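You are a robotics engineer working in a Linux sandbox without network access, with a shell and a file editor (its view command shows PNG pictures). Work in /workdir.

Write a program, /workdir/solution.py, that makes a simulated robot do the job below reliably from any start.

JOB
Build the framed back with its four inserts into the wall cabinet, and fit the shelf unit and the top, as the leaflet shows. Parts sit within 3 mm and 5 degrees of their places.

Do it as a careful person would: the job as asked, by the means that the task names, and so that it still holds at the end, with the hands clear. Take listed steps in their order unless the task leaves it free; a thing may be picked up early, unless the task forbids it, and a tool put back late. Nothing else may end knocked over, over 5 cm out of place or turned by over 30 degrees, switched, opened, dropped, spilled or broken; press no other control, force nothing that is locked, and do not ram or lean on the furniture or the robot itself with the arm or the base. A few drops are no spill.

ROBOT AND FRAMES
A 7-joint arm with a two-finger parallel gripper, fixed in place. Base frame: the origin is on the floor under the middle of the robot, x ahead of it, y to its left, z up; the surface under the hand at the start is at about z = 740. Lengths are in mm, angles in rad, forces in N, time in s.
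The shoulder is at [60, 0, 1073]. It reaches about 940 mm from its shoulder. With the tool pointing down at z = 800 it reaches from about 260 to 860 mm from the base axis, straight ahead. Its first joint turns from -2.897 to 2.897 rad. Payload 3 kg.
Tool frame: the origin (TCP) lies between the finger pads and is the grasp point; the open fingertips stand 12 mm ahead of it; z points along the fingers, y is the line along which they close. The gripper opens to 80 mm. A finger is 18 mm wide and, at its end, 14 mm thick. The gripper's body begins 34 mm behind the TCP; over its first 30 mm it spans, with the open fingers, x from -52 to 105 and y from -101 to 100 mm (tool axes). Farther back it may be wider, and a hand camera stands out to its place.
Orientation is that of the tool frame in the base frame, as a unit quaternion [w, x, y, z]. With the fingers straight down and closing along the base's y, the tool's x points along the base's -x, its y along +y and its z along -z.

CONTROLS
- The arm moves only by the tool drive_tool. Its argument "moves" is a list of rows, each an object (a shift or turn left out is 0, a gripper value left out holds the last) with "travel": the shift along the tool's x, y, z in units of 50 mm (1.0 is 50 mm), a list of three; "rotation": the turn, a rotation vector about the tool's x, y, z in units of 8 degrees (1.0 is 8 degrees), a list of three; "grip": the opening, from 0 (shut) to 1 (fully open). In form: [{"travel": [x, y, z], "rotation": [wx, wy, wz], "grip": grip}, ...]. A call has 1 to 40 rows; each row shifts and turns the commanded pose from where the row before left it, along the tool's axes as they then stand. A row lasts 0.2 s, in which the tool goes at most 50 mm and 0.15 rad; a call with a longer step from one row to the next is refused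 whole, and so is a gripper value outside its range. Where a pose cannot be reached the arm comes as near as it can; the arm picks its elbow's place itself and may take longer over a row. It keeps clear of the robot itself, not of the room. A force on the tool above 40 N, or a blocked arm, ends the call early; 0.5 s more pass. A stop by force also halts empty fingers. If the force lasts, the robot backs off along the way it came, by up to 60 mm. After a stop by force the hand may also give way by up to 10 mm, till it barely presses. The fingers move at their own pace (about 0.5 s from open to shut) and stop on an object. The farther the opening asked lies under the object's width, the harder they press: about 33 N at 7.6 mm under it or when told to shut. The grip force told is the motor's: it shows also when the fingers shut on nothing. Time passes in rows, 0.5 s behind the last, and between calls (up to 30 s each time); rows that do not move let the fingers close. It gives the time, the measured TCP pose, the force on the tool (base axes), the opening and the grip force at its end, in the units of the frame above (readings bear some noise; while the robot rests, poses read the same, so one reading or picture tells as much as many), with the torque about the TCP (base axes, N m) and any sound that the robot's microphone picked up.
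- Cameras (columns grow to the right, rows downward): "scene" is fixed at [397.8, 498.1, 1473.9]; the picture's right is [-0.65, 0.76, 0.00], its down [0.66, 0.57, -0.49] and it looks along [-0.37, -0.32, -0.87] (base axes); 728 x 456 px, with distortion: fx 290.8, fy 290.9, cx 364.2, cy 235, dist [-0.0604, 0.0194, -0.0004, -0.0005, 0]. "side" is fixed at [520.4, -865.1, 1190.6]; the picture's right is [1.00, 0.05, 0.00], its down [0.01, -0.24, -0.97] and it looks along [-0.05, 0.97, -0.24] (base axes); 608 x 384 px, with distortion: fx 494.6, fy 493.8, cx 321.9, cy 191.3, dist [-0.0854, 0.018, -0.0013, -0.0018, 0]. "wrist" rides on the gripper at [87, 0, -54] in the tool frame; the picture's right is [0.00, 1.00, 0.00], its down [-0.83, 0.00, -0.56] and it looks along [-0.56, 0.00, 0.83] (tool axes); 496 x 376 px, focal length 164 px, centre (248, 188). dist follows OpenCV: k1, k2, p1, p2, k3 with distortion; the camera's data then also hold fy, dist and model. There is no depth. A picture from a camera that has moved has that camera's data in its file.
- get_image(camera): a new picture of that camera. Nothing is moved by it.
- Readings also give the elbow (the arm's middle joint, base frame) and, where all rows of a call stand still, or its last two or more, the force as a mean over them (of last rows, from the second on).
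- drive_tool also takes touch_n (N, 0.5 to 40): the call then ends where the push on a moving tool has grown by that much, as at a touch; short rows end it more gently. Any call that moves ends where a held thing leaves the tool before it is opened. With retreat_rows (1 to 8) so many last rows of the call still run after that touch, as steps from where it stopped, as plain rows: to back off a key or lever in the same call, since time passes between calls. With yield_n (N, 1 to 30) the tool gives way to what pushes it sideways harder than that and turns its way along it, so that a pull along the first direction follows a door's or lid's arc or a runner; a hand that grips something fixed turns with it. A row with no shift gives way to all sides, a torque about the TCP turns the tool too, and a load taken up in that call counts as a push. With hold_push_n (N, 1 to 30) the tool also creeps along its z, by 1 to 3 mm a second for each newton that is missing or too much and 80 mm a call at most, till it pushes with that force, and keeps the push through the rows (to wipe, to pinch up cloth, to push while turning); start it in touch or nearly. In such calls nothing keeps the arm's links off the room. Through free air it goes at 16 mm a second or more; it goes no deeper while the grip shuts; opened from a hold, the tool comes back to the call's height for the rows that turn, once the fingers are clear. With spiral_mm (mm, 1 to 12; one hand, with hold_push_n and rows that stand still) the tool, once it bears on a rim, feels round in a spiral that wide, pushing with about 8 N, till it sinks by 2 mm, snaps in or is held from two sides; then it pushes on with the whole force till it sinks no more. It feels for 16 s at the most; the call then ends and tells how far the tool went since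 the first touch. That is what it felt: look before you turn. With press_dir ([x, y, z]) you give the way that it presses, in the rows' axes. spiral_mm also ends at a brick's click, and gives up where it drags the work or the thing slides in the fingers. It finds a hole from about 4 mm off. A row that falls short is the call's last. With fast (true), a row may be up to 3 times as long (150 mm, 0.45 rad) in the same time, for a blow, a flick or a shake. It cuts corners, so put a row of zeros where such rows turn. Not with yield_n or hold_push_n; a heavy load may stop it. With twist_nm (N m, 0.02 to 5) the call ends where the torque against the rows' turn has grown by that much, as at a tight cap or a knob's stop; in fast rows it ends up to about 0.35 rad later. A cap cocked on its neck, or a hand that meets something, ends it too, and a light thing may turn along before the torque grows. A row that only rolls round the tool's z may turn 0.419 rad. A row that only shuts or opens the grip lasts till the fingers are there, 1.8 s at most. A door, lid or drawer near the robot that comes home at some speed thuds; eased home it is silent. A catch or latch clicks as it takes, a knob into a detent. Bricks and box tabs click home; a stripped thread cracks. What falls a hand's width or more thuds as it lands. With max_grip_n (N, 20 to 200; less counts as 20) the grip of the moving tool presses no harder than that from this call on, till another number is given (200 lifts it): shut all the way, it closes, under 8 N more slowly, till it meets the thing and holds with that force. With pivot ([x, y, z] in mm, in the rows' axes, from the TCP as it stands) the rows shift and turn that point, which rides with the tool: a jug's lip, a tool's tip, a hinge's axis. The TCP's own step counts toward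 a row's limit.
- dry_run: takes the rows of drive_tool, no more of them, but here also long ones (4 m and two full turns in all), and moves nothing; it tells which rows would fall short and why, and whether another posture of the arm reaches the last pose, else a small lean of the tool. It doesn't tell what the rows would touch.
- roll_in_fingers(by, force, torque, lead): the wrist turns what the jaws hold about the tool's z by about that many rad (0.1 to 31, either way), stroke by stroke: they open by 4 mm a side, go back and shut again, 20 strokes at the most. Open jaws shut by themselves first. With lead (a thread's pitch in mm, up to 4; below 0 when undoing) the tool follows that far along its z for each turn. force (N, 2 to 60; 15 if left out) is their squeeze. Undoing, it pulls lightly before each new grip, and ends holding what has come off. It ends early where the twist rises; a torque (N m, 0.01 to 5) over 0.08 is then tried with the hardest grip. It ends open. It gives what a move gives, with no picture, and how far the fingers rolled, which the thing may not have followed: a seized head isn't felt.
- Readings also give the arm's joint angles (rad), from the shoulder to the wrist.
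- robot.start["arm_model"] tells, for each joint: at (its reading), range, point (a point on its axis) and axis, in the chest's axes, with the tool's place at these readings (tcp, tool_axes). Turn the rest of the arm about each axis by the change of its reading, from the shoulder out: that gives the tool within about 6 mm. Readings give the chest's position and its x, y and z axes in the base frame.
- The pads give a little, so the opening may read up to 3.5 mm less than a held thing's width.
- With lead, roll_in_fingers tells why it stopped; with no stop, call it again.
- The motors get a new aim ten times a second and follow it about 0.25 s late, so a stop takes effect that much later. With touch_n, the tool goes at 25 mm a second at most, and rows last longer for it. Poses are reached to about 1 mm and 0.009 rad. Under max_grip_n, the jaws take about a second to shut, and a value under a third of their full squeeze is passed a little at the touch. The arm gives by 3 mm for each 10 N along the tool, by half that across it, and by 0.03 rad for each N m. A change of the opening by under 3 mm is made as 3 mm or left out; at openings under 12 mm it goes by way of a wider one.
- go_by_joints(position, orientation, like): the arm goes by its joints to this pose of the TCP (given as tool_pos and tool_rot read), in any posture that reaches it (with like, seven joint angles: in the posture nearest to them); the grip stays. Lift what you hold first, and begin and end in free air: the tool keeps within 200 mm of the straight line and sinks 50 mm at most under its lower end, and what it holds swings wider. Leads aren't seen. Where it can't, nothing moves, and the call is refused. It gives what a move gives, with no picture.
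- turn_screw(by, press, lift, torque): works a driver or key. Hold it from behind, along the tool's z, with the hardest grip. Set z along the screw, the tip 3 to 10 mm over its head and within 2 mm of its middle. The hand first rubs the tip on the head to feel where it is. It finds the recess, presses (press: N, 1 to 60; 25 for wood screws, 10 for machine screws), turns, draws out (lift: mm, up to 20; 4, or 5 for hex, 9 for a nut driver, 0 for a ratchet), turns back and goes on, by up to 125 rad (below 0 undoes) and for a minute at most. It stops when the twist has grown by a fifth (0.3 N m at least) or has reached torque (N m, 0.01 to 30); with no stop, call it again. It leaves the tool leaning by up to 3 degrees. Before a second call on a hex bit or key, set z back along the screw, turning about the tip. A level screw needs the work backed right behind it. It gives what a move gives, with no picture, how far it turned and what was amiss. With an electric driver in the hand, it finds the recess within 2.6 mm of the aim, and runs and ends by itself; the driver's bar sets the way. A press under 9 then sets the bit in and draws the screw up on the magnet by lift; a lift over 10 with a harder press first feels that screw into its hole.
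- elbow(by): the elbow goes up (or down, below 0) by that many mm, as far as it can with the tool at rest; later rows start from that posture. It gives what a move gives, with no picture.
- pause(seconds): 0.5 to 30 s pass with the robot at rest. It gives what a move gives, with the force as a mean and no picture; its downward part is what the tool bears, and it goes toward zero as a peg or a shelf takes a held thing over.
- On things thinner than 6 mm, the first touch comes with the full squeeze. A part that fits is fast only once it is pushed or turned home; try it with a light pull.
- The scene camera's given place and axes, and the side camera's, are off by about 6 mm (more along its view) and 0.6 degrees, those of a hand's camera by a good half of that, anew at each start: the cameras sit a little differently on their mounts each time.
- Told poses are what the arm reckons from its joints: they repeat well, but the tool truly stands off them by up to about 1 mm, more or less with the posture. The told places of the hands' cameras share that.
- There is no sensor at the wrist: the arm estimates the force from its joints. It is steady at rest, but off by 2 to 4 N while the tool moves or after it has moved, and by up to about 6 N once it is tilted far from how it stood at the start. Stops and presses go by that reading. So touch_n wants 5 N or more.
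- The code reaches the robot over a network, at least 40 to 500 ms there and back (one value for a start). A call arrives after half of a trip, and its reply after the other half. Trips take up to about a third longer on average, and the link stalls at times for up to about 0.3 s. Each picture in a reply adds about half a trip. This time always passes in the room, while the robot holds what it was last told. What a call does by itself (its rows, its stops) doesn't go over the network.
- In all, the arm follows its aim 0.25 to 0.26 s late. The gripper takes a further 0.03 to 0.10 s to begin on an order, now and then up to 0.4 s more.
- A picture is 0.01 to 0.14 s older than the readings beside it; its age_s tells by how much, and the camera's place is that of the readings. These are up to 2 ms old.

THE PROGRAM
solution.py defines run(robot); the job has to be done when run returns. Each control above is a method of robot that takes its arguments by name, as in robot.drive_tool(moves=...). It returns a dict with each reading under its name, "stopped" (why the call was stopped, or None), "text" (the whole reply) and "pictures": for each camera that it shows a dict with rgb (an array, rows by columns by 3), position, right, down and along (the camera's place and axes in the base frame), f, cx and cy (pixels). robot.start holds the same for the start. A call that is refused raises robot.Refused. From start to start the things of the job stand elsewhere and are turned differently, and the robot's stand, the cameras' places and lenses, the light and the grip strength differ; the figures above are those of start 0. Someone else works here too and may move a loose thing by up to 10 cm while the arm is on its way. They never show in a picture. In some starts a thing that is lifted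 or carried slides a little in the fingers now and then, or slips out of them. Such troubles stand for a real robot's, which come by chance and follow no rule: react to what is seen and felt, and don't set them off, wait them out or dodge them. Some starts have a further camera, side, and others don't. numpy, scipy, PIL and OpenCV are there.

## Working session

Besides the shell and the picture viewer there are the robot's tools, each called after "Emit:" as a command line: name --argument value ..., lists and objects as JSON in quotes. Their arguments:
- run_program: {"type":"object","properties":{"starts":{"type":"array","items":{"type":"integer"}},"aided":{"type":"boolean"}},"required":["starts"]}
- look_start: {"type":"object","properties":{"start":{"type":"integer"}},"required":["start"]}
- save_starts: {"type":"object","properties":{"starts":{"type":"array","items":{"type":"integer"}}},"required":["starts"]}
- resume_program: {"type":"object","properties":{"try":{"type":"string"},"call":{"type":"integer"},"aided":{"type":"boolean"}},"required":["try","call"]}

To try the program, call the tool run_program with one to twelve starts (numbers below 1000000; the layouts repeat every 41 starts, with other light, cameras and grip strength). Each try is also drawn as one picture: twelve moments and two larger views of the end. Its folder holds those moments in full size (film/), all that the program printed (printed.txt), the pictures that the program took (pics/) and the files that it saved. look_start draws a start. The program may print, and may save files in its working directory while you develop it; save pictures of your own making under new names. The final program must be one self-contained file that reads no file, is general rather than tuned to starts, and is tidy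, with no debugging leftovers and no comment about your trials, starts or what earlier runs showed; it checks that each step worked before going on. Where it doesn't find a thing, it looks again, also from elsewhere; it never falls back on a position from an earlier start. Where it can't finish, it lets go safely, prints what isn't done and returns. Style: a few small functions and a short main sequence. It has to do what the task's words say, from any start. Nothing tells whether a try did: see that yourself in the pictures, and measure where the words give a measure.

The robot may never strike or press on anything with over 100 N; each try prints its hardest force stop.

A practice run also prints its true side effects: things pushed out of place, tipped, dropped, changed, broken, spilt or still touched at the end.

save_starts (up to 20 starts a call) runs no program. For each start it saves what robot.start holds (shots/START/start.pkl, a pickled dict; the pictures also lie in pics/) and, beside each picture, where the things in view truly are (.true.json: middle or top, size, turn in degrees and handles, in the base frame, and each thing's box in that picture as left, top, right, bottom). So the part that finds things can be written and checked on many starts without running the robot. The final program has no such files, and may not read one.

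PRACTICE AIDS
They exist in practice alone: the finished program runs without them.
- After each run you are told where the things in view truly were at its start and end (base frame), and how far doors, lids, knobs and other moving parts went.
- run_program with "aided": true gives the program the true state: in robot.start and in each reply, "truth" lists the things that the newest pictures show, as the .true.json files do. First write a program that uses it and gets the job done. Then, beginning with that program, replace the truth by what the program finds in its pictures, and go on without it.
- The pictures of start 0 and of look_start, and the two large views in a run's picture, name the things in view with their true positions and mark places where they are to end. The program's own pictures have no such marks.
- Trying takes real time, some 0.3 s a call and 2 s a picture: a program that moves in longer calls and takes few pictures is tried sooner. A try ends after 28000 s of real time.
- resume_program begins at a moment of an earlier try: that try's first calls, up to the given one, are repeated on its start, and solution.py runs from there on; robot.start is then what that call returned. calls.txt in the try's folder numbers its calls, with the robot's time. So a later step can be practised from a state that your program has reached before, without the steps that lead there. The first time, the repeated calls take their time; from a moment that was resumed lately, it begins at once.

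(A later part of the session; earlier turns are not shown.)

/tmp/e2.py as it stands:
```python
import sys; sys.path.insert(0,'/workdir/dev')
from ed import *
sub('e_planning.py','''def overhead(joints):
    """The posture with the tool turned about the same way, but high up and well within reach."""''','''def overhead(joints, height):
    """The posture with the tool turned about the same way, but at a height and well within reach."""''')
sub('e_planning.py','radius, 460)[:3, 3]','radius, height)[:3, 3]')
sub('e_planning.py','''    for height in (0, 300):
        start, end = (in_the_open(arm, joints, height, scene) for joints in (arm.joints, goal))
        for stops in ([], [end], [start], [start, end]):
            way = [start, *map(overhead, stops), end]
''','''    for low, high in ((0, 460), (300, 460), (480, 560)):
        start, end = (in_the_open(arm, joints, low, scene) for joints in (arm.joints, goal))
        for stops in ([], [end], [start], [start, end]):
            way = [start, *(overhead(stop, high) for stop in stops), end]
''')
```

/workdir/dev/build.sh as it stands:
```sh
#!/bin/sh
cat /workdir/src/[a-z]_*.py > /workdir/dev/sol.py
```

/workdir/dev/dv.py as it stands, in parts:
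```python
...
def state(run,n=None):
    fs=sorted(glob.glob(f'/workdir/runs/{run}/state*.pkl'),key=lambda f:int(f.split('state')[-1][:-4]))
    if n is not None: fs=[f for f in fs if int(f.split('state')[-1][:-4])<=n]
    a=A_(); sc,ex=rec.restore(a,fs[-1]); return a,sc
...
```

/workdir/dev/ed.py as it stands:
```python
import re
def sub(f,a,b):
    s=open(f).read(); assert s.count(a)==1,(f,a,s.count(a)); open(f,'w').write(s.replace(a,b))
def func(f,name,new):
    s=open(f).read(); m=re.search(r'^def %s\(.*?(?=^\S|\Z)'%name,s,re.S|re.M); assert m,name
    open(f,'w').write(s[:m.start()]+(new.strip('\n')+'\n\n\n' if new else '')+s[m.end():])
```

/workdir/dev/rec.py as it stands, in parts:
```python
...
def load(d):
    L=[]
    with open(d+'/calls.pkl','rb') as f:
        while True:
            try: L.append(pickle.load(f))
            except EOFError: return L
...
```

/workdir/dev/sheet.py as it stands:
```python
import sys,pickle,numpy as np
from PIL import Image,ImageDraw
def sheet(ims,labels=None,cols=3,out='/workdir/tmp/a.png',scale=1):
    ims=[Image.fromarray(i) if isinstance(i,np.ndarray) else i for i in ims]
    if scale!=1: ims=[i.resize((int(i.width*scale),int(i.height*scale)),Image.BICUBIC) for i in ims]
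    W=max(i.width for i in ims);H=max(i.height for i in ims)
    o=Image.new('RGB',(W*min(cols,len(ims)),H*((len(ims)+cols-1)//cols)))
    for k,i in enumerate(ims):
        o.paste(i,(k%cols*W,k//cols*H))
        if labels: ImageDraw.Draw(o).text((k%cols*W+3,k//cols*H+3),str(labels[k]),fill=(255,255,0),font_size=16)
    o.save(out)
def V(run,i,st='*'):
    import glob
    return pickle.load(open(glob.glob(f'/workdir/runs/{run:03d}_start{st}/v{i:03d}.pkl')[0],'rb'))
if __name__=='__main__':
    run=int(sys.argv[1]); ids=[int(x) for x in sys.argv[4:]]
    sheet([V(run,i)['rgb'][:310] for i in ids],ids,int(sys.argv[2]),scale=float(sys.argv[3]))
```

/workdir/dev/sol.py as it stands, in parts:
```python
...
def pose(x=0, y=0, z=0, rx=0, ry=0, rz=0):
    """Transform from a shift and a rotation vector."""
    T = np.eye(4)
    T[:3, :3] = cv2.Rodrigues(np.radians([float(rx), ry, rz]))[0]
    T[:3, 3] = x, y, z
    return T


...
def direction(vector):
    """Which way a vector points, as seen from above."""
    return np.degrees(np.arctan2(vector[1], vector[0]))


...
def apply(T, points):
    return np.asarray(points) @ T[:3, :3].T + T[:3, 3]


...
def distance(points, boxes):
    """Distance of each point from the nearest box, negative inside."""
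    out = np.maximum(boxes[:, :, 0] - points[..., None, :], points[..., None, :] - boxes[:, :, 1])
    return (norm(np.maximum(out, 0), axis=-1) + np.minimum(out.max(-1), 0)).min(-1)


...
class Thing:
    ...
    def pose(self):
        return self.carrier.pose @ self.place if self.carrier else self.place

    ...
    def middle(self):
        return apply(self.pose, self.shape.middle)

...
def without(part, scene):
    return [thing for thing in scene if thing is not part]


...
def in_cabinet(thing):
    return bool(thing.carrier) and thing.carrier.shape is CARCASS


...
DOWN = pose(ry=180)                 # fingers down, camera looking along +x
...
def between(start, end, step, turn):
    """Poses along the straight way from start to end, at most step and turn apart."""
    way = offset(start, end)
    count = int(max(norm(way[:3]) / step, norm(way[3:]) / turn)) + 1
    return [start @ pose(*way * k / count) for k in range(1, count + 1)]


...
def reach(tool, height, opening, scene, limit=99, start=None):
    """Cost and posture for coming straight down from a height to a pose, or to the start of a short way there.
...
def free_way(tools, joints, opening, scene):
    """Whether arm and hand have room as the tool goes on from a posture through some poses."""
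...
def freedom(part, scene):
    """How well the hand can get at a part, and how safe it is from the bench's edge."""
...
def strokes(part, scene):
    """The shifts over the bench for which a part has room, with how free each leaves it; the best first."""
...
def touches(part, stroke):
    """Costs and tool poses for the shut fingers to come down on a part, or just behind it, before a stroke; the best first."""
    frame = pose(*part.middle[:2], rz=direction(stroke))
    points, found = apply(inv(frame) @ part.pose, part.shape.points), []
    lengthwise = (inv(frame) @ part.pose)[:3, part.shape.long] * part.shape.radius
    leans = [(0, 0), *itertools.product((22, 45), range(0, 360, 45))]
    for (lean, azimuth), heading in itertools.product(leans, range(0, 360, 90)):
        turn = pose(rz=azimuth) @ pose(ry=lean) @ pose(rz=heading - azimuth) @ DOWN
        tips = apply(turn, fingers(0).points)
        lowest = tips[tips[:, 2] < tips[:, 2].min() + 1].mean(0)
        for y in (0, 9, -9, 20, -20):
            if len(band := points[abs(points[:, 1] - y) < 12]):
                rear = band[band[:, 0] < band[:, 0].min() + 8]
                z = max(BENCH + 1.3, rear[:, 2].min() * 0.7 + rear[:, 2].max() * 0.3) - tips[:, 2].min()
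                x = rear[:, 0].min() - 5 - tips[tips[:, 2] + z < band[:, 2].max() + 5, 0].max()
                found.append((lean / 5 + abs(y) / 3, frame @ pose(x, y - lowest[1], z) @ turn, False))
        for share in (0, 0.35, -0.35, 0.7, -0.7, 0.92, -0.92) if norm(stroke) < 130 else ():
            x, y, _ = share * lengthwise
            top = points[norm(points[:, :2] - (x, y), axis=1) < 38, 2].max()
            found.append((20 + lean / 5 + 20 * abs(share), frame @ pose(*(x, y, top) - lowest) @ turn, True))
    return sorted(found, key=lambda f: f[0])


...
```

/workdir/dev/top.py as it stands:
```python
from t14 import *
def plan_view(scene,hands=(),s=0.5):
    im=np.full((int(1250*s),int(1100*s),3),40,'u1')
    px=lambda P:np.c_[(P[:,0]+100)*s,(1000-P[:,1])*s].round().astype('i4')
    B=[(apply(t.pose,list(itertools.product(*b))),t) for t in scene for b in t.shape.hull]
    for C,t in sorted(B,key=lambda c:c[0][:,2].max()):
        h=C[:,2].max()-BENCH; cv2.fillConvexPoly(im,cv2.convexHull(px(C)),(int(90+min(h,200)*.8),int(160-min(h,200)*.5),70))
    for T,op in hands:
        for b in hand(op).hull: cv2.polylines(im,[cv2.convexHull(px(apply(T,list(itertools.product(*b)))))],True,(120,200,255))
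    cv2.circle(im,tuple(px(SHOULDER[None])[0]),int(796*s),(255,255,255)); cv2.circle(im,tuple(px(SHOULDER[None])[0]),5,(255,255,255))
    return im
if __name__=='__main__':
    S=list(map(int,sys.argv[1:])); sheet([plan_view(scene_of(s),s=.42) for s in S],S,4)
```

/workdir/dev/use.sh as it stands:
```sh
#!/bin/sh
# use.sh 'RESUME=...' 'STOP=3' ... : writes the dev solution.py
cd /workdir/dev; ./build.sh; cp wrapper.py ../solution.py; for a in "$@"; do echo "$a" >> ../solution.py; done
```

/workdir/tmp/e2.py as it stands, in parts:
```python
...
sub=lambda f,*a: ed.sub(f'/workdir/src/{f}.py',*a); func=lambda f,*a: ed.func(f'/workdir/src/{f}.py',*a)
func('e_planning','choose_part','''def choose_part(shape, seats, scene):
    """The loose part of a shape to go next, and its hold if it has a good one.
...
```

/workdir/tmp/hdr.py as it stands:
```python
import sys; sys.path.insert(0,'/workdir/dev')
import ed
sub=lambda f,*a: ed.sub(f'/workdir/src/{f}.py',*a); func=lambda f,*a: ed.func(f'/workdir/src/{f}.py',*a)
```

```bash
cd /workdir && cat dev/rec.py; for s in 355 357 359; do echo == $s; ls runs/037_start$s | tr '\n' ' '; grep -n -E "^STEP|^!|saved|state|Not done" runs/037_start$s/log.txt | cut -c1-150 | tail -22; done
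```

```text
"""Dev wrapper: records every call and reply."""
import os; os.environ['OMP_NUM_THREADS']='1'
import sys,pickle,time,traceback,numpy as np
np.set_printoptions(suppress=True,precision=2,linewidth=170)
class Rec:
    def __init__(s,robot):
        s.robot=robot; s.start=robot.start; s.Refused=robot.Refused; s.f=open('calls.pkl','wb'); s.n=0; s.t0=time.time(); s.wait=0
        pickle.dump(('start',{},dict(robot.start)),s.f)
    def __getattr__(s,name):
        def call(**kw):
            t=time.time(); s.n+=1
            try: r=getattr(s.robot,name)(**kw)
            except s.Refused as e:
                pickle.dump((name,kw,str(e)),s.f); print(f'  #{s.n} {name} REFUSED',e); raise
            s.wait+=time.time()-t
            pickle.dump((name,kw,dict(r)),s.f); s.f.flush()
            if name not in('get_image','pause'):
                print(f"""  #{s.n} {name[:5]} t={r.get('clock')} p={r.get('tool_pos')} F={r.get("wrist_force")} T={r.get("torque")} w={r.get('gripper_width')} {(r.get('stopped') or '')[:60]}""")
            elif name=='get_image': print(f'  #{s.n} picture')
            return r
        return call
def wrap(fn,robot):
    out=sys.stdout; sys.stdout=open('log.txt','w',buffering=1); r=Rec(robot)
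    try: fn(r)
    except Exception: traceback.print_exc(file=sys.stdout); print(traceback.format_exc()[-300:],file=out)
    print('real %.0f s, waiting %.0f s, %d calls'%(time.time()-r.t0,r.wait,r.n))
    sys.stdout=out
    print(''.join(l for l in open('log.txt') if l.startswith(('!','real','Not done')))[-600:])
def load(d):
    L=[]
    with open(d+'/calls.pkl','rb') as f:
        while True:
            try: L.append(pickle.load(f))
            except EOFError: return L
def save(robot,arm,scene,**extra):
    """state for resume_program, by call number"""
    idx=lambda c: None if c is None else 'arm' if c is arm else scene.index(c)
    one=lambda t: t and (t.name,t.place,idx(t.carrier))
    pickle.dump(dict(v=2,mount=arm.mount,aim=arm.aim,load=one(arm.load),home=one(arm.home),scene=[one(t) for t in scene],extra=extra),open(f'state{robot.n}.pkl','wb'))
    print('== state',robot.n)
def restore(arm,path):
    import sol
    SH={v:k for k,v in sol.NAMES.items()}
    S=pickle.load(open(path,'rb')); arm.mount[:]=S['mount']; arm.aim=S['aim']
    if 'v' not in S:
        scene=[sol.Thing(SH[n],T) for n,T,d in S['scene']]
        for t,(n,T,d) in zip(scene,S['scene']):
            if d.get('seat') is not None: t.carrier,t.place=scene[0],d['seat']
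            elif t.shape in sol.FLAT:
                t.carrier=[r for r in scene if r.shape is (sol.INSERT_RACK if t.shape is sol.INSERT else sol.POST_RACK)][0]; t.pose=T
                t.place=min((p for s,p in sol.CONTENTS[t.carrier.shape]),key=lambda p:np.linalg.norm((p-t.place)[:3,3]))
        return scene,S['extra']
    scene=[sol.Thing(SH[n],T) for n,T,c in S['scene']]
    car=lambda c: None if c is None else arm if c=='arm' else scene[c]
    for t,(n,T,c) in zip(scene,S['scene']): t.carrier=car(c)
    arm.load,arm.home=[x and sol.Thing(SH[x[0]],x[1],car(x[2])) for x in (S['load'],S['home'])]
    return scene,S['extra']
== 355
calls.pkl calls.txt film film.png log.txt pics printed.txt solution.py state138.pkl state148.pkl state28.pkl state76.pkl 34:== state 28
35:STEP 0 bottom rail
104:== state 76
105:STEP 1 stile
120:! dropped stile at [263.84 760.7  858.64] home [263.45 760.82 829.14]
156:! found again stile [-19.    28.09  -1.66 -65.34  35.73 -61.43] [ 0.11 -0.93  0.34]
180:! measured stile [121.67  98.6   51.47  91.28 -64.09 -37.9 ] [ 0.11  0.94 -0.31]
237:== state 138
238:STEP 2 stile
250:Not done, as the hand cannot get at the stile. Still to fit: stile, muntin, insert, insert, middle rail, shelf unit, muntin, insert, insert, top r
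251:== state 148
252:! end
== 357
calls.pkl calls.txt film film.png log.txt pics printed.txt solution.py state115.pkl state171.pkl state208.pkl state28.pkl state310.pkl state361.pkl state412.pkl state450.pkl state486.pkl state574.pkl state584.pkl state75.pkl 245:STEP 3 muntin
296:== state 208
297:STEP 4 insert
409:! withdraw
472:== state 310
473:STEP 5 insert
552:== state 361
553:STEP 6 middle rail
622:== state 412
623:STEP 7 shelf unit
675:== state 450
676:STEP 8 muntin
726:== state 486
727:STEP 9 insert
747:! dropped insert at [ 549.34  245.18 1152.78] home [658.69 204.16 778.38]
769:! found again insert [ 92.88 -22.13  37.23  18.26   1.84   5.43] [-0.01  0.31  0.95]
793:! measured insert [ 93.15 -22.39  36.11  15.27   1.01   5.24] [0.01 0.26 0.97]
860:== state 574
861:STEP 10 insert
873:Not done, as the hand cannot get at the insert. Still to fit: insert, top rail, top.
874:== state 584
875:! end
== 359
calls.pkl calls.txt film film.png log.txt pics printed.txt solution.py state111.pkl state151.pkl state192.pkl state228.pkl state279.pkl state28.pkl state374.pkl state428.pkl state461.pkl state497.pkl state541.pkl state551.pkl 268:== state 192
269:STEP 3 muntin
319:== state 228
320:STEP 4 insert
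399:== state 279
400:STEP 5 insert
421:! dropped insert at [ 455.57  255.04 1038.53] home [517.42 133.18 776.52]
457:! found again insert [170.97  73.47  37.03  89.62   0.65   1.12] [0. 1. 0.]
501:! measured insert [170.15  73.29  35.83  76.8    0.49   1.  ] [-0.    0.98  0.22]
583:== state 374
584:STEP 6 middle rail
656:== state 428
657:STEP 7 shelf unit
703:== state 461
704:STEP 8 muntin
754:== state 497
755:STEP 9 insert
820:== state 541
821:STEP 10 insert
833:Not done, as the hand cannot get at the insert. Still to fit: insert, top rail, top.
834:== state 551
835:! end
```

```bash
cd /workdir/dev && cat t14.py; cat show.sh brief.sh final.sh
```

```text
from dv import *
import io,contextlib
SH={v:k for k,v in NAMES.items()}
def scene_of(st):
    sc=[Thing(SH[n],T) for n,T in pickle.load(open(f'/workdir/tmp/scene{st}.pkl','rb'))]
    for t in sc:
        if t.shape in FLAT:
            T=t.pose; t.carrier=[r for r in sc if r.shape is (INSERT_RACK if t.shape is INSERT else POST_RACK)][0]; t.pose=T
    return sc+[Thing(FURNITURE,first(POST_RACK,sc).pose)]
def fake_shift(arm,plan,scene):
    global out
    part,*plan=plan
    out+=' [%s%s%d,%d,%d%s]'%(part.name[0]+part.name[-1],'G' if plan[2] is None else 'D' if plan[2]<1 else 'C',*offset(part.pose,plan[1].pose)[[0,1,5]].round(),'r' if abs(plan[0].lean[1,2])>.01 else 'P' if not plan[0].width else ''); part.pose=plan[1].pose; return True
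sol.shift=fake_shift
if __name__=='__main__':
  for st in map(int,sys.argv[1:]):
    if not os.path.exists(f'/workdir/tmp/scene{st}.pkl'): continue
    scene=scene_of(st); out=f'{st:2d}:'; t0=time.time()
    for sh,seats in FRAME+FILLING:
      for _ in seats:
        fr=open_seats(sh,seats,scene)
        if len(riders(scene[0],scene))==3: make_room(None,FILLING,scene); out+=' |'
        part,h=choose_part(sh,fr,scene); o=without(part,scene); seat=fr[0]
        if not h and not part.carrier and (p:=choose_shift(part,fr,scene,scene)): fake_shift(None,p,scene); part,h=choose_part(sh,fr,scene)
        h=h or choose_hold(part,fr,o,28)
        if h: seat=h.seat; out+=' %2.0f%s'%(h.cost,'r' if abs(h.lean[1,2])>.01 else 'y' if h.lean[1,3] else '')
        else: out+=' ---'
        if h:
            (start,),*_=legs(seat); height=max(40,240-seat.place[2,3]-start[2])+20
            c,q=reach(seat.pose@h.grasp,height,h.width,o,np.inf,waypoint(seat,start)@h.grasp)
            out+='!!!' if q is None else '(%.0f)'%c if c>h.cost+6 else ''
        part.carrier,part.place=scene[0],seat.place
    print(out,'%.0fs'%(time.time()-t0),flush=True)
#!/bin/sh
cat /workdir/runs/$1/log.txt | grep -v '#.*w=[0-9.]* $' | grep -v '#.*picture' | sed 's/p=\[[^]]*\]//; s/ T=\[[^]]*\]//; s/  */ /g; s/the force on the tool changed.*/touch/'
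#!/bin/sh
# one line per step
for r in "$@"; do echo "== $r"; awk '
/^STEP/ {if(l)print l; l=$2" "$3}
/^   hold/ {match($0,/[0-9.]+ \[/); l=l" c"substr($0,RSTART,RLENGTH-2)}
/^   shift/ {l=l" SHIFT "$2}
/RETRY/ {l=l" R"h}
/^   end/ {h=$NF}
/STOP/ {split($0,a,"["); split(a[3],b," "); if(b[3]+0>1.3) l=l" s"int(b[3])}
/^   slip/ {if($NF+0>=0.08) {x=$0; gsub(/ +/," ",x); l=l x}}
/^   travel/ {if($2<22) l=l" T"$2}
/^   seen/ {l=l" | "$2}
/^!|^Not done|Traceback|REFUSED/ {x=$0; gsub(/  +/," ",x); l=l" "x}
END {print l}' /workdir/runs/$r/log.txt; done
#!/bin/sh
# writes the self-contained solution.py
cd /workdir/dev; ./build.sh
python - <<'P'
import re
s=open('/workdir/dev/sol.py').read()
s=''.join(l for l in s.splitlines(True) if not re.match(r' *print\("(   |! )',l) and not l.rstrip().endswith('# dev'))
s=re.sub(r'\n{4,}','\n\n\n',s).rstrip()+'\n'
open('/workdir/solution.py','w').write(s)
P
python -m py_compile /workdir/solution.py; python -m pyflakes /workdir/solution.py 2>/dev/null; grep -c "" /workdir/solution.py; grep -n "print(" /workdir/solution.py
```

```bash
cd /workdir && dev/use.sh "RESUME={355:'/workdir/runs/037_start355/state138.pkl',357:'/workdir/runs/037_start357/state574.pkl',359:'/workdir/runs/037_start359/state541.pkl'}[int(os.getcwd().split('start')[-1])]" "STOP=lambda s:3 if s==355 else 11" && tail -3 solution.py && head -3 runs/037_start355/calls.txt && sed -n 136,141p runs/037_start355/calls.txt | cut -c1-150; cd dev; (nohup python3 t14.py $(seq 0 39) > ../tmp/t14_c13.txt 2>&1 &)
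```

```text
def run(robot): rec.wrap(main,robot)
RESUME={355:'/workdir/runs/037_start355/state138.pkl',357:'/workdir/runs/037_start357/state574.pkl',359:'/workdir/runs/037_start359/state541.pkl'}[int(os.getcwd().split('start')[-1])]
STOP=lambda s:3 if s==355 else 11
1 1.0 s drive_tool
2 4.2 s go_by_joints
3 5.3 s pause
136 257.8 s go_by_joints
137 258.9 s pause
138 259.1 s get_image
139 274.8 s go_by_joints
140 276.0 s pause
141 276.1 s get_image
```

Emit:
resume_program --try "037_start355" --call 138

```text
start 355: the program ran to its end; ended at 473 s after 136 calls; force stops 0; side effects: none; picture: runs/038_start355/film.png
truly, at the start (base frame, mm): 
truly, at the end (base frame, mm): 
! stood up stile 0
! stopped
real 210 s, waiting 176 s, 136 calls
```

```bash
cd /workdir && ls runs | tail -3 && dev/brief.sh 038_start355 && cat tmp/t14_c13.txt; pgrep -af t14
```

```text
037_start365
037_start367
038_start355
== 038_start355
2 stile SHIFT stile s2 R3.9 c1.6 ! stood up stile 0 c3.1 | 0.68 SHIFT top ! stopped
 0: 11  4  3 |  2  9  6  5  0  0  3  2  3  1 7s
 1:  4  6  3 |  2  7  6  4  0  0  3  1  7y  1 6s
 2:  3  4  3 [mlD-70,0,0] |  2 10  4  4  5  0  1  0  4  2 18s
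 3: 11  4  3 |  2  7 10  5  0  0  3  1  3  2 5s
 4: [blC0,-35,0r]  5  9  3 [mlD-35,0,-25] [tpD0,0,-25r] |  2  4  1  8 12r  0  0  0  4  9 18s
 5: [blD-70,0,0]  9  9  3 [mlD-35,0,0] |  2  1  1  7  2  0  2  1  3  1 18s
 6: [blD-35,0,0]  9  5  4 |  2  3  4  6  0  0  2  0  3  7 11s
 7: [blD-35,0,0] 10  5  3 [mlD-35,0,0] |  2  1  1  8  0  0  3  2  3  4 16s
 8: [blD-35,0,0] 11  5  3 |  2  4  6  6  0  0  3  1  3  2 15s
 9:  3  6  3 |  2  3  2 15y  0  0  0  0  3  9 7s
10: [blD70,0,0]  7  6  3 |  2  3  3  9  2  0  1  0  3  1 12s
11:  7  5  3 |  2  3  5 14  0  0  3  3  3  1 7s
12: 12  6  3 |  2  3  4 13  0  0  1  0  3  1 6s
13: 11  5  3 [mlD0,-35,0] [tpD-35,35,0] |  2  5  5  7y  2  0  1  0  4 12 21s
14: 11  9  7 |  2  5  6  9y  0  0  1  1  4  7 9s
15: [blD35,0,0] 11  4  3 [mlD35,0,0] [tpD0,35,0] |  2  3  4  8y  0  0  1  0  3  3 21s
16:  3  9  3 |  2  4  4  6  0  0  0  0  3  1 5s
17:  9  4  3 |  2  3  4  8  0  0  1  0  3  2 5s
18:  6  5  3 |  2  4  6  3  0  0  1  0  4  5 6s
20:  3  4  3 [mlD35,0,0] |  2 11  2  4  0  0  3  0  3  6 8s
21: [blD35,0,0]  9  5  3 |  2  5  4  6  1  0  2  0  3  3 10s
22:  5  5  3 [mlD-35,0,0] |  2  3  4  6  0  0  1  0  3  5y 10s
23: [blD0,35,0r]  5  4  3 [mlD35,0,0] [tpD0,35,0] |  2  3  2  6  0  0  1  0  3  3 16s
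24: [blC70,0,0]  8 12  3 |  2  5  3  6  0  0  2  0  3  1 16s
25:  5  4  3 |  2  3  7  3  0  0  3  2  3  2 4s
26: 12  4  3 [mlD35,0,0] |  2  8 14  6  0  0  3  1  3  2 9s
29: 13  4  3 [stD35,0,0r] |  2  1  1  3  0  0  1  0  4 13r 7s
30: [blD-70,0,0]  7  4  3 [stC0,0,60r] [tpD0,35,25] |  2  4  4  9  1  0  0  0  3 10 36s
31: [blG-35,110,90]  8  5  3 |  2  1  1  6  0  0  2  2  6y 12 23s
32:  4  6  6 [tpD0,35,0] |  2  2  2  4  0  0  0  2  5  2 10s
34:  9  4  3 |  2  4  4  3  0  0  1  0  3  2 4s
35:  7  5  3 [stG35,0,25r] [tpD-35,70,25r] |  2  7 10  3  9  0  3  1  4  8 21s
36: [blD-35,0,0]  8  5  3 |  2  3  2  3  0  0  0  0 12 14 14s
37: ---  3 20(119) [mlD-70,0,0] [tlG35,-160,90r] |  3  1  4  5  0  0  4 18  9  1 65s
38:  7  4  3 [tpD0,35,0] |  2  7  8  3  0  0  1  0  3  8y 8s
39: [blD-70,0,0]  7  4  3 [mlD35,-35,0] |  2  3  3  6  1  0  1  0  4  2 17s
```

View /workdir/runs/038_start355/film.png

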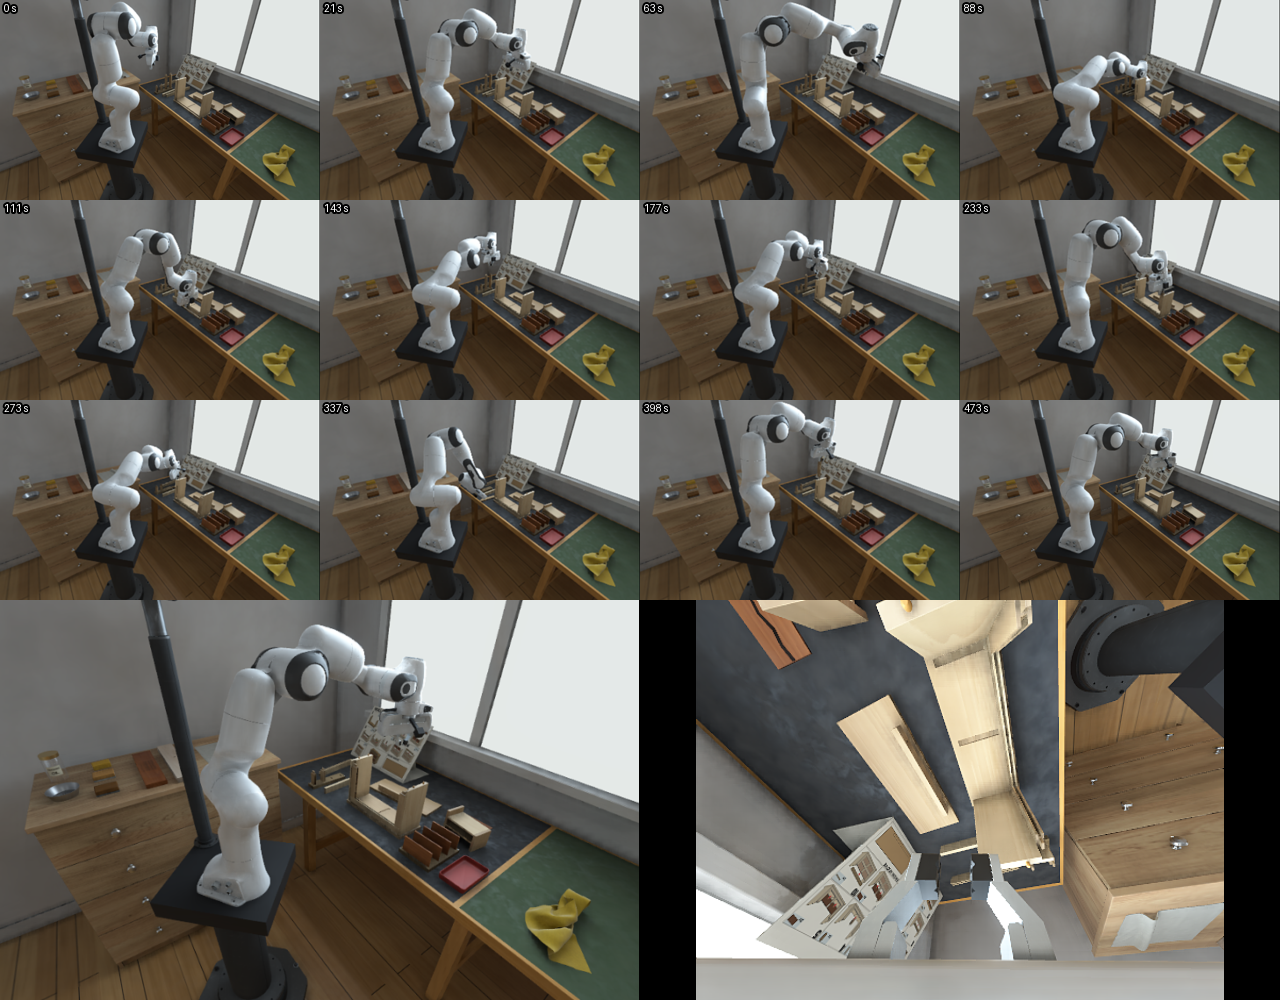

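Emit:
resume_program --try "037_start357" --call 574

```text
start 357: the program ran to its end; ended at 1529 s after 145 calls; force stops 0; side effects: none; picture: runs/039_start357/film.png
truly, at the start (base frame, mm): 
truly, at the end (base frame, mm): 
33.05 825.62] [ 0.11  0.7  -0.71] [-97.35 -70.16   0.  ] True
! found again insert [-15.39 -52.72  17.43   4.11  -0.4    0.11] [0.01 0.33 0.94]
! measured insert [-15.14 -54.02  15.66   1.04  -0.57   0.02] [0.01 0.28 0.96]
! rake insert [493.86 333.14 826.45] [ 0.11  0.7  -0.71] [-97.16 -70.42   0.  ] True
! found again insert [-15.15 -50.76  16.91   3.44   0.36   0.09] [0.   0.34 0.94]
! measured insert [-14.95 -51.05  16.34   3.02   0.69   0.12] [-0.    0.33  0.94]
Not done, as the hand cannot get at the insert. Still to fit: insert, top rail, top.
! end
real 408 s, waiting 275 s, 145 calls
```

Emit:
resume_program --try "037_start359" --call 541

```text
start 359: the program ran to its end; ended at 1271 s after 232 calls; force stops 0; side effects: none; picture: runs/040_start359/film.png
truly, at the start (base frame, mm): wall cabinet carcass middle [384.0, 394.0, 847.0], turned -41.0 degrees; long rail middle [294.0, 584.0, 755.0], turned 41.0 degrees; long rail middle [206.0, 638.0, 755.0], turned 49.0 degrees; tenoned rail middle [234.0, 593.0, 754.0], turned 49.0 degrees; long stile middle [154.0, 652.0, 828.0], turned 135.0 degrees; short muntin middle [78.0, 576.0, 785.0], turned -45.0 degrees; long stile middle [192.0, 690.0, 828.0], turned -45.0 degrees; short muntin middle [116.0, 614.0, 785.0], turned -45.0 degrees; cherry insert middle [624.0, 239.0, 777.0], turned -45.0 degrees; cherry insert middle [588.0, 204.0, 777.0], turned -45.0 degrees; cherry insert middle [553.0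, 168.0, 777.0], turned -45.0 degrees; cherry insert middle [518.0, 133.0, 777.0], turned -45.0 degrees; shelf unit middle [695.0, 303.0, 788.0], turned 98.0 degrees; cabinet top board middle [528.0, 513.0, 759.0], turned -45.0 degrees; scrap tray middle [670.0, 83.0, 751.0], turned -45.0 degrees
truly, at the end (base frame, mm): wall cabinet carcass middle [384.0, 394.0, 847.0], turned -41.0 degrees; long rail middle [354.0, 360.0, 762.0], turned -41.0 degrees; long rail middle [206.0, 638.0, 755.0], turned 49.0 degrees; tenoned rail middle [355.0, 360.0, 849.0], turned -41.0 degrees; long stile middle [254.0, 446.0, 849.0], turned 142.0 degrees; short muntin middle [354.0, 360.0, 892.0], turned -41.0 degrees; long stile middle [454.0, 273.0, 849.0], turned -42.0 degrees; short muntin middle [355.0, 360.0, 806.0], turned -42.0 degrees; cherry insert middle [404.0, 317.0, 805.0], turned -41.0 degrees; cherry insert middle [305.0, 403.0, 891.0], turned -41.0 degrees; cherry insert middle [305.0, 402.0, 805.0], turned -41.0 degrees; cherry insert middle [403.0, 317.0, 891.0], turned -41.0 degrees; shelf unit middle [439.0, 355.0, 798.0], turned -41.0 degrees; cabinet top board middle [528.0, 513.0, 759.0], turned -45.0 degrees; split insert middle [778.0, 393.0, 742.0], turned -45.0 degrees
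 [-90.92  78.32   0.  ] False
! found again insert [  0.02 -13.22  67.21  -0.09 178.7   20.14] [-0.  1.  0.]
! measured insert [   0.24  -13.68   66.88    0.24 -178.58  -20.32] [-0.  1.  0.]
! stood up insert 2
! stood up insert 0
! found again insert [ 1.79 -3.56  0.74 -9.98 -1.52 -0.03] [ 0.03 -0.17  0.98]
! measured insert [-0.59 -0.75 -0.53 -7.51  0.16 -0.06] [-0.   -0.13  0.99]
! found again insert [ 1.38 -2.15  0.38 -1.82 -0.51  0.07] [ 0.01 -0.16  0.99]
! measured insert [   0.18   -0.14    0.04    0.01   -0.19 -180.  ] [-0.    0.13  0.99]
! stopped
real 340 s, waiting 299 s, 232 calls
```

```bash
cd /workdir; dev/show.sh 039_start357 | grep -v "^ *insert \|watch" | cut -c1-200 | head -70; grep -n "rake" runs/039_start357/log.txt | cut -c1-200
```

```text
== state 0
STEP 10 insert
 travel 40 2 [0, 0]
 travel 40 2 [0, 0]
 travel 40 2 [0, 0]
! rake insert [493.85 332.21 826.42] [ 0.11 0.7 -0.71] [-97.18 -70.4 0. ] True
 travel 33 2 [0, 100]
 #13 drive t=1153.2 F=[-1.2, 1.6, -1.1] w=0.0 stopped in row 3: touch
 travel 40 2 [0, 0]
 travel 40 2 [0, 0]
 travel 40 2 [0, 0]
! found again insert [-13.91 -52.66 13.62 -2.56 0.69 -0.36] [-0.01 0.21 0.98]
 travel 40 2 [0, 40]
 travel 27 2 [40, 40]
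 travel 38 2 [40, 20]
 travel 34 2 [20, 40]
! measured insert [-13.39 -52.76 13.37 0.5 0.36 0.05] [-0. 0.26 0.96]
 travel 40 2 [40, 0]
 travel 40 2 [0, 0]
 travel 40 2 [0, 0]
! rake insert [493.34 333.05 825.62] [ 0.11 0.7 -0.71] [-97.35 -70.16 0. ] True
 travel 32 2 [0, 100]
 travel 40 2 [0, 0]
 travel 40 2 [0, 0]
 travel 40 2 [0, 0]
! found again insert [-15.39 -52.72 17.43 4.11 -0.4 0.11] [0.01 0.33 0.94]
 travel 39 2 [0, 40]
 travel 27 2 [40, 40]
 travel 38 2 [40, 20]
 travel 36 2 [20, 40]
! measured insert [-15.14 -54.02 15.66 1.04 -0.57 0.02] [0.01 0.28 0.96]
 travel 40 2 [40, 0]
 travel 40 2 [0, 0]
 travel 40 2 [0, 0]
! rake insert [493.86 333.14 826.45] [ 0.11 0.7 -0.71] [-97.16 -70.42 0. ] True
 travel 32 2 [0, 100]
 travel 40 2 [0, 0]
 travel 40 2 [0, 0]
 travel 40 2 [0, 0]
! found again insert [-15.15 -50.76 16.91 3.44 0.36 0.09] [0. 0.34 0.94]
 travel 38 2 [0, 40]
 travel 27 2 [40, 40]
 travel 37 2 [40, 20]
 travel 37 2 [20, 40]
! measured insert [-14.95 -51.05 16.34 3.02 0.69 0.12] [-0. 0.33 0.94]
 travel 40 2 [40, 0]
 travel 40 2 [0, 0]
 travel 40 2 [0, 0]
Not done, as the hand cannot get at the insert. Still to fit: insert, top rail, top.
== state 145
! end
real 408 s, waiting 275 s, 145 calls
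13:! rake insert [493.85 332.21 826.42] [ 0.11  0.7  -0.71] [-97.18 -70.4    0.  ] True
77:! rake insert [493.34 333.05 825.62] [ 0.11  0.7  -0.71] [-97.35 -70.16   0.  ] True
139:! rake insert [493.86 333.14 826.45] [ 0.11  0.7  -0.71] [-97.16 -70.42   0.  ] True
```

View /workdir/runs/039_start357/film.png

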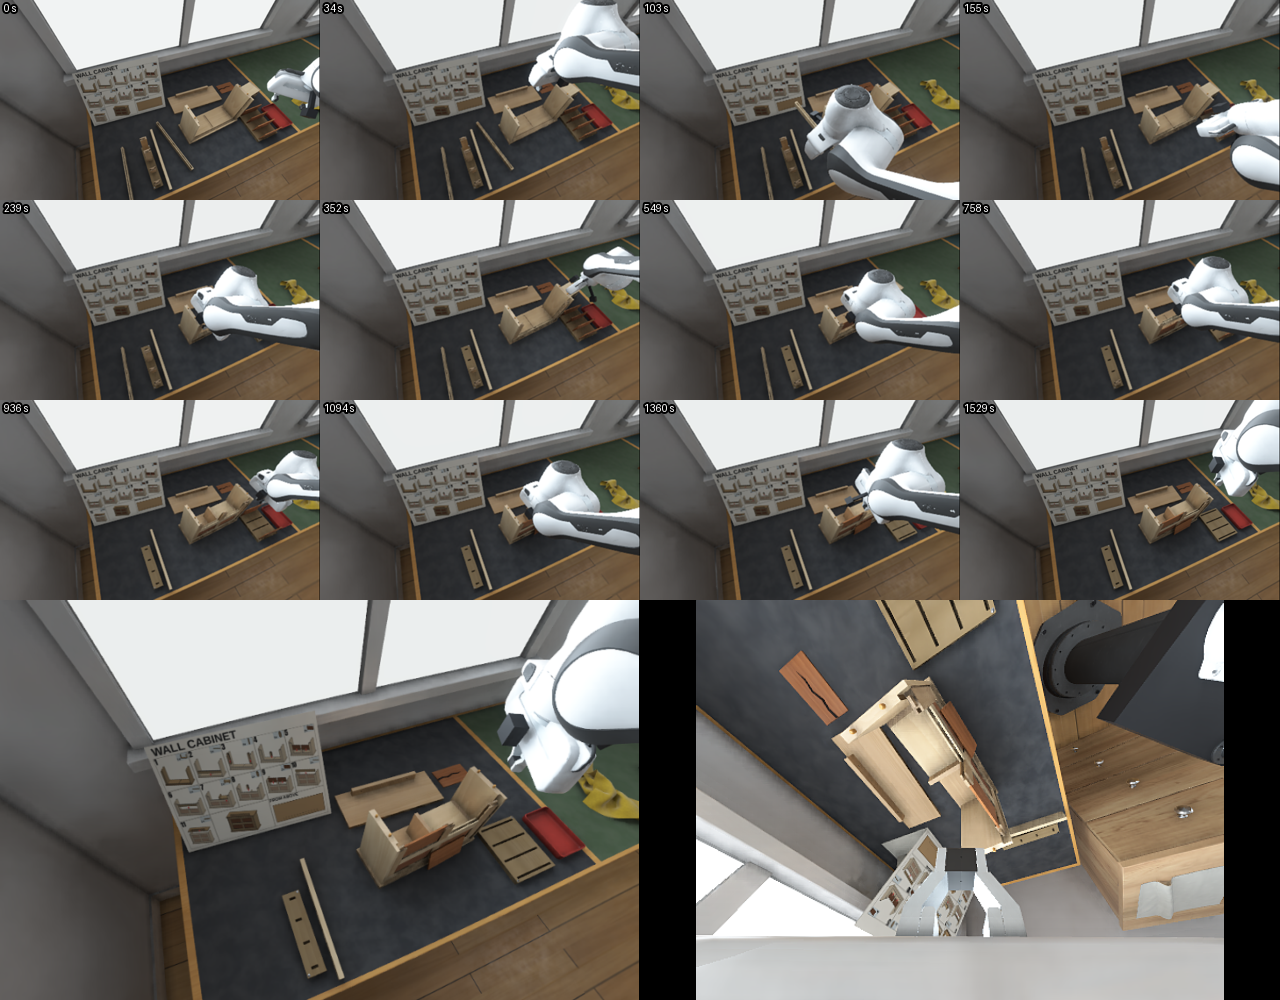

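```bash
cd /workdir && sed -n '13,24p;77,88p;139,150p' runs/039_start357/log.txt | cut -c1-210; cd dev; python3 - <<'E'
from dv import *
import rec
L=rec.load('/workdir/runs/039_start357')
for i in (13,14,15):
    n,kw,r=L[i]; print(i,n,{k:(v if k!='moves' else len(v)) for k,v in kw.items()}); print(r['text'][:700])
E
```

```text
! rake insert [493.85 332.21 826.42] [ 0.11  0.7  -0.71] [-97.18 -70.4    0.  ] True
  #10 drive t=1140.7 p=[497.6, 332.9, 1060.2] F=[0.8, 2.0, -0.2] T=[-0.06, -0.04, -0.06] w=0.0 
   travel 33 2 [0, 100]
  #11 go_by t=1146.2 p=[494.2, 332.2, 986.6] F=[-0.4, 0.9, -1.0] T=[0.13, 0.02, -0.09] w=0.0 
  #12 drive t=1151.2 p=[493.9, 331.8, 886.6] F=[-1.1, 0.4, -0.3] T=[0.11, 0.01, -0.02] w=0.0 
  #13 drive t=1153.2 p=[494.8, 332.2, 872.0] F=[-1.2, 1.6, -1.1] T=[-0.07, 0.09, -0.08] w=0.0 stopped in row 3: the force on the tool changed by as much a
  #14 drive t=1162.2 p=[423.0, 278.7, 792.5] F=[-1.3, 2.1, -0.2] T=[0.13, 0.11, -0.04] w=0.0 
  #15 drive t=1165.3 p=[399.1, 261.2, 767.1] F=[1.2, 3.1, 7.3] T=[-0.41, -0.36, 0.18] w=0.0 
  #16 drive t=1167.3 p=[396.8, 259.6, 844.8] F=[-0.9, 3.1, -1.5] T=[-0.01, -0.03, -0.11] w=0.0 
   travel 40 2 [0, 0]
  #17 go_by t=1171.2 p=[451.8, 296.2, 1060.3] F=[0.2, 2.2, 0.1] T=[-0.11, -0.06, -0.12] w=0.0 
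  #19 picture
! rake insert [493.34 333.05 825.62] [ 0.11  0.7  -0.71] [-97.35 -70.16   0.  ] True
  #55 drive t=1262.9 p=[498.3, 333.1, 1059.5] F=[-0.1, 2.7, 0.1] T=[-0.07, -0.06, 0.0] w=0.0 
   travel 32 2 [0, 100]
  #56 go_by t=1268.5 p=[493.1, 333.4, 985.7] F=[-1.3, 1.2, -0.5] T=[0.03, -0.05, -0.18] w=0.0 
  #57 drive t=1273.4 p=[493.2, 332.2, 885.4] F=[-0.7, 1.0, 1.6] T=[-0.03, 0.01, -0.09] w=0.0 
  #58 drive t=1276.6 p=[493.5, 333.3, 829.0] F=[0.7, 3.7, -2.4] T=[0.02, 0.11, 0.07] w=0.0 
  #59 drive t=1285.6 p=[423.7, 281.3, 766.8] F=[2.9, 4.5, 6.5] T=[-0.52, -0.22, 0.33] w=0.0 
  #60 drive t=1288.8 p=[397.9, 262.3, 766.5] F=[2.6, 4.8, 7.2] T=[-0.58, -0.45, 0.37] w=0.0 
  #61 drive t=1290.8 p=[396.0, 260.2, 843.2] F=[-0.2, 2.0, 1.3] T=[-0.14, 0.14, -0.07] w=0.0 
   travel 40 2 [0, 0]
  #62 go_by t=1294.7 p=[450.4, 297.2, 1059.9] F=[-1.2, 2.9, 0.3] T=[-0.12, -0.27, -0.09] w=0.0 
  #64 picture
! rake insert [493.86 333.14 826.45] [ 0.11  0.7  -0.71] [-97.16 -70.42   0.  ] True
  #100 drive t=1386.0 p=[498.2, 333.4, 1060.3] F=[-1.1, 1.0, 0.9] T=[0.07, -0.14, -0.1] w=0.0 
   travel 32 2 [0, 100]
  #101 go_by t=1391.6 p=[493.7, 333.0, 986.7] F=[-1.9, -0.1, -0.5] T=[0.15, -0.05, -0.08] w=0.0 
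  #102 drive t=1396.6 p=[493.8, 332.9, 886.4] F=[-0.2, 2.2, -0.3] T=[0.08, 0.2, -0.07] w=0.0 
  #103 drive t=1399.9 p=[494.3, 333.3, 829.5] F=[-0.3, 1.1, -1.8] T=[0.22, 0.08, -0.1] w=0.0 
  #104 drive t=1408.8 p=[424.6, 281.4, 766.7] F=[2.6, 5.5, 7.8] T=[-0.68, -0.52, 0.39] w=0.0 
  #105 drive t=1411.9 p=[399.0, 262.1, 766.6] F=[1.8, 5.2, 7.4] T=[-0.62, -0.47, 0.21] w=0.0 
  #106 drive t=1413.9 p=[396.3, 260.6, 844.2] F=[0.1, 0.8, -3.4] T=[0.38, -0.01, -0.05] w=0.0 
   travel 40 2 [0, 0]
  #107 go_by t=1417.7 p=[451.4, 297.1, 1060.5] F=[-0.6, 1.7, -0.3] T=[-0.05, -0.26, -0.14] w=0.0 
  #109 picture
13 drive_tool {'moves': 6, 'touch_n': 8}
clock: 1153.2
tool_pos: [494.8, 332.2, 872.0]
tool_rot: [-0.341, 0.878, 0.286, 0.176]
wrist_force: [-1.2, 1.6, -1.1]
torque: [-0.07, 0.09, -0.08]
gripper_width: 0.0
grip_force: 19.1
joint angles: [0.489, 0.284, 0.108, 2.334, 1.689, 0.524, 1.55]
elbow: [204.1, 85.9, 1352.9]
joints allow a turn about the tool's z of: [0.524, -5.061]
chest position: [-0.1, 0.1, 1073.1]
chest axes: [[1.0, 0.0, -0.0001], [0.0, 1.0, -0.0001], [0.0001, 0.0001, 1.0]]
stopped in row 3: the force on the tool changed by as much as was asked; the commanded pose now lies on the row's line, as far along as the tool got
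14 drive_tool {'moves': 40, 'hold_push_n': 8, 'press_dir': [np.float64(-0.49999999999999983), np.float64(0.49999999999999983), np.float64(0.7071067811865476)]}
clock: 1162.2
tool_pos: [423.0, 278.7, 792.5]
tool_rot: [-0.342, 0.879, 0.285, 0.173]
wrist_force: [-1.3, 2.1, -0.2]
torque: [0.13, 0.11, -0.04]
gripper_width: 0.0
grip_force: 18.9
joint angles: [0.45, 0.353, 0.099, 2.501, 1.99, 0.6, 1.147]
elbow: [224.0, 88.0, 1341.2]
joints allow a turn about the tool's z of: [0.873, -4.887]
chest position: [-0.3, 0.1, 1073.1]
chest axes: [[1.0, 0.0, 0.0001], [0.0, 1.0, 0.0], [-0.0001, 0.0, 1.0]]
15 drive_tool {'moves': 11, 'hold_push_n': 8, 'press_dir': [np.float64(-0.49999999999999983), np.float64(0.49999999999999983), np.float64(0.7071067811865476)]}
clock: 1165.3
tool_pos: [399.1, 261.2, 767.1]
tool_rot: [-0.334, 0.878, 0.293, 0.176]
wrist_force: [1.2, 3.1, 7.3]
torque: [-0.41, -0.36, 0.18]
gripper_width: 0.0
grip_force: 18.4
joint angles: [0.449, 0.391, 0.086, 2.546, 2.08, 0.63, 0.997]
elbow: [234.2, 92.0, 1333.9]
joints allow a turn about the tool's z of: [1.047, -4.712]
chest position: [-0.3, 0.1, 1073.1]
chest axes: [[1.0, 0.0, 0.0001], [0.0, 1.0, 0.0], [-0.0001, 0.0, 1.0]]
```

```bash
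cd /workdir/dev && cat > t118.py <<'E'
from top import *
a,sc=state('039_start357',145); part=[t for t in sc if t.shape is INSERT and not in_cabinet(t)][0]; o=without(part,sc); C=inv(sc[0].pose)
P=apply(C@part.pose,part.shape.points); print(P.min(0).round(1),P.max(0).round(1),(C@part.pose).round(2))
print([(t.name,round(gap(part,t),1)) for t in o if gap(part,t)<30], 'freedom',freedom(part,o))
S=strokes(part,o)
print(len(S))
for g,s in S[:40]:
    ok=[]
    for cost,start,pr in touches(part,s):
        if pr and any(k[1] for k in ok): continue
        j=reach(start,60,0,o if pr else o+[part],16)[1]
        if j is not None and free_way(between(start,pose(*s)@start,15,6),j,0,o): ok.append((round(cost),pr))
        if len(ok)>2: break
    print(round(g),(C[:3,:3]@s).round(),ok,flush=True)
E
timeout 550 python3 t118.py
```

```text
[-13.3 -73.5   3.1] [102.4 -44.1  69.8] [[ -1.     0.02  -0.01  44.93]
 [ -0.02  -0.94   0.33 -70.25]
 [ -0.     0.33   0.94   3.93]
 [  0.     0.     0.     1.  ]]
[('carcass', np.float64(3.1)), ('bottom rail', np.float64(3.0)), ('stile', np.float64(16.1)), ('muntin', np.float64(-2.1)), ('insert', np.float64(-1.2)), ('insert', np.float64(-2.0)), ('middle rail', np.float64(25.2)), ('shelf unit', np.float64(12.7))] freedom -119.59935400432047
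41
-33 [ -28. -117.    0.] []
-33 [  34. -115.    0.] []
-33 [   3. -120.    0.] []
-34 [ -57. -105.    0.] []
-40 [-154.  -94.   -0.] []
-52 [-230.  -68.   -0.] []
-57 [-173.  -51.   -0.] []
-59 [  63. -102.    0.] []
-60 [-288.  -85.   -0.] []
-62 [-124. -130.   -0.] []
-71 [-205. -125.   -0.] []
-86 [ -86. -158.    0.] []
-96 [-17. -70.   0.] []
-96 [  2. -72.   0.] []
-96 [ 20. -69.   0.] []
-99 [ -42. -175.    0.] []
-100 [   4. -180.    0.] []
-100 [-34. -63.   0.] []
-101 [  51. -173.    0.] []
-102 [ 38. -61.   0.] []
-102 [-83. -87.  -0.] []
-107 [-102.  -63.   -0.] []
-111 [-50. -52.  -0.] []
-114 [-256. -156.   -0.] []
-114 [ 52. -50.   0.] []
-123 [  1. -36.   0.] []
-124 [ -8. -35.   0.] []
-124 [ 10. -35.   0.] []
-125 [-36.  -1.  -0.] []
-125 [-35. -10.  -0.] []
-125 [-31. -19.  -0.] []
-125 [-25. -26.  -0.] []
-125 [-17. -32.   0.] []
-125 [ 19. -31.   0.] []
-125 [ 26. -25.   0.] []
-125 [ 32. -17.   0.] []
-126 [-61. -38.  -0.] []
-129 [ 63. -34.   0.] []
-130 [-72.  -2.  -0.] []
-130 [-69. -20.  -0.] []
```

```bash
cd /workdir && (cat tmp/hdr.py; cat <<'E'
sub('e_planning','''    leans = [(0, 0), *itertools.product((22, 45), range(0, 360, 45))]
    for (lean, azimuth), heading in itertools.product(leans, range(0, 360, 90)):
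        turn = pose(rz=azimuth) @ pose(ry=lean) @ pose(rz=heading - azimuth) @ DOWN
''','''    leans = [(0, 0), *itertools.product((18, 34, 48), range(0, 360, 45))]
    for (lean, azimuth), heading in itertools.product(leans, range(0, 360, 90)):
        turn = pose(rz=direction(lengthwise) + azimuth) @ pose(ry=lean) @ pose(rz=heading - azimuth) @ DOWN
''')
sub('e_planning','''            x, y, _ = share * lengthwise
            top = points[norm(points[:, :2] - (x, y), axis=1) < 38, 2].max()
            found.append((20 + lean / 5 + 20 * abs(share), frame @ pose(*(x, y, top) - lowest) @ turn, True))
''','''            spot = share * lengthwise + (0, 0, part.middle[2] + 2)
            if abs(distance(apply(inv(part.pose) @ frame, spot + (0, 0, 30)), part.shape.hull)) > 15:
                spot[2] = points[norm((points - spot)[:, :2], axis=1) < 38, 2].max()
                found.append((20 + lean / 5 + 20 * abs(share), frame @ pose(*spot - lowest) @ turn, True))
''')
E
) > tmp/e2.py; cp -r src bak/src_c13a; python3 tmp/e2.py; dev/build.sh; cd dev; sed -i 's/S\[:40\]/S[:24]/' t118.py; timeout 560 python3 t118.py
```

```text
[-13.3 -73.5   3.1] [102.4 -44.1  69.8] [[ -1.     0.02  -0.01  44.93]
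 [ -0.02  -0.94   0.33 -70.25]
 [ -0.     0.33   0.94   3.93]
 [  0.     0.     0.     1.  ]]
[('carcass', np.float64(3.1)), ('bottom rail', np.float64(3.0)), ('stile', np.float64(16.1)), ('muntin', np.float64(-2.1)), ('insert', np.float64(-1.2)), ('insert', np.float64(-2.0)), ('middle rail', np.float64(25.2)), ('shelf unit', np.float64(12.7))] freedom -119.59935400432047
41
-33 [ -28. -117.    0.] []
-33 [  34. -115.    0.] []
-33 [   3. -120.    0.] []
-34 [ -57. -105.    0.] []
-40 [-154.  -94.   -0.] []
-52 [-230.  -68.   -0.] []
-57 [-173.  -51.   -0.] []
-59 [  63. -102.    0.] []
-60 [-288.  -85.   -0.] []
-62 [-124. -130.   -0.] []
-71 [-205. -125.   -0.] []
-86 [ -86. -158.    0.] []
-96 [-17. -70.   0.] []
-96 [  2. -72.   0.] []
-96 [ 20. -69.   0.] []
-99 [ -42. -175.    0.] []
-100 [   4. -180.    0.] []
-100 [-34. -63.   0.] []
-101 [  51. -173.    0.] []
-102 [ 38. -61.   0.] []
-102 [-83. -87.  -0.] []
-107 [-102.  -63.   -0.] []
-111 [-50. -52.  -0.] []
-114 [-256. -156.   -0.] []
```

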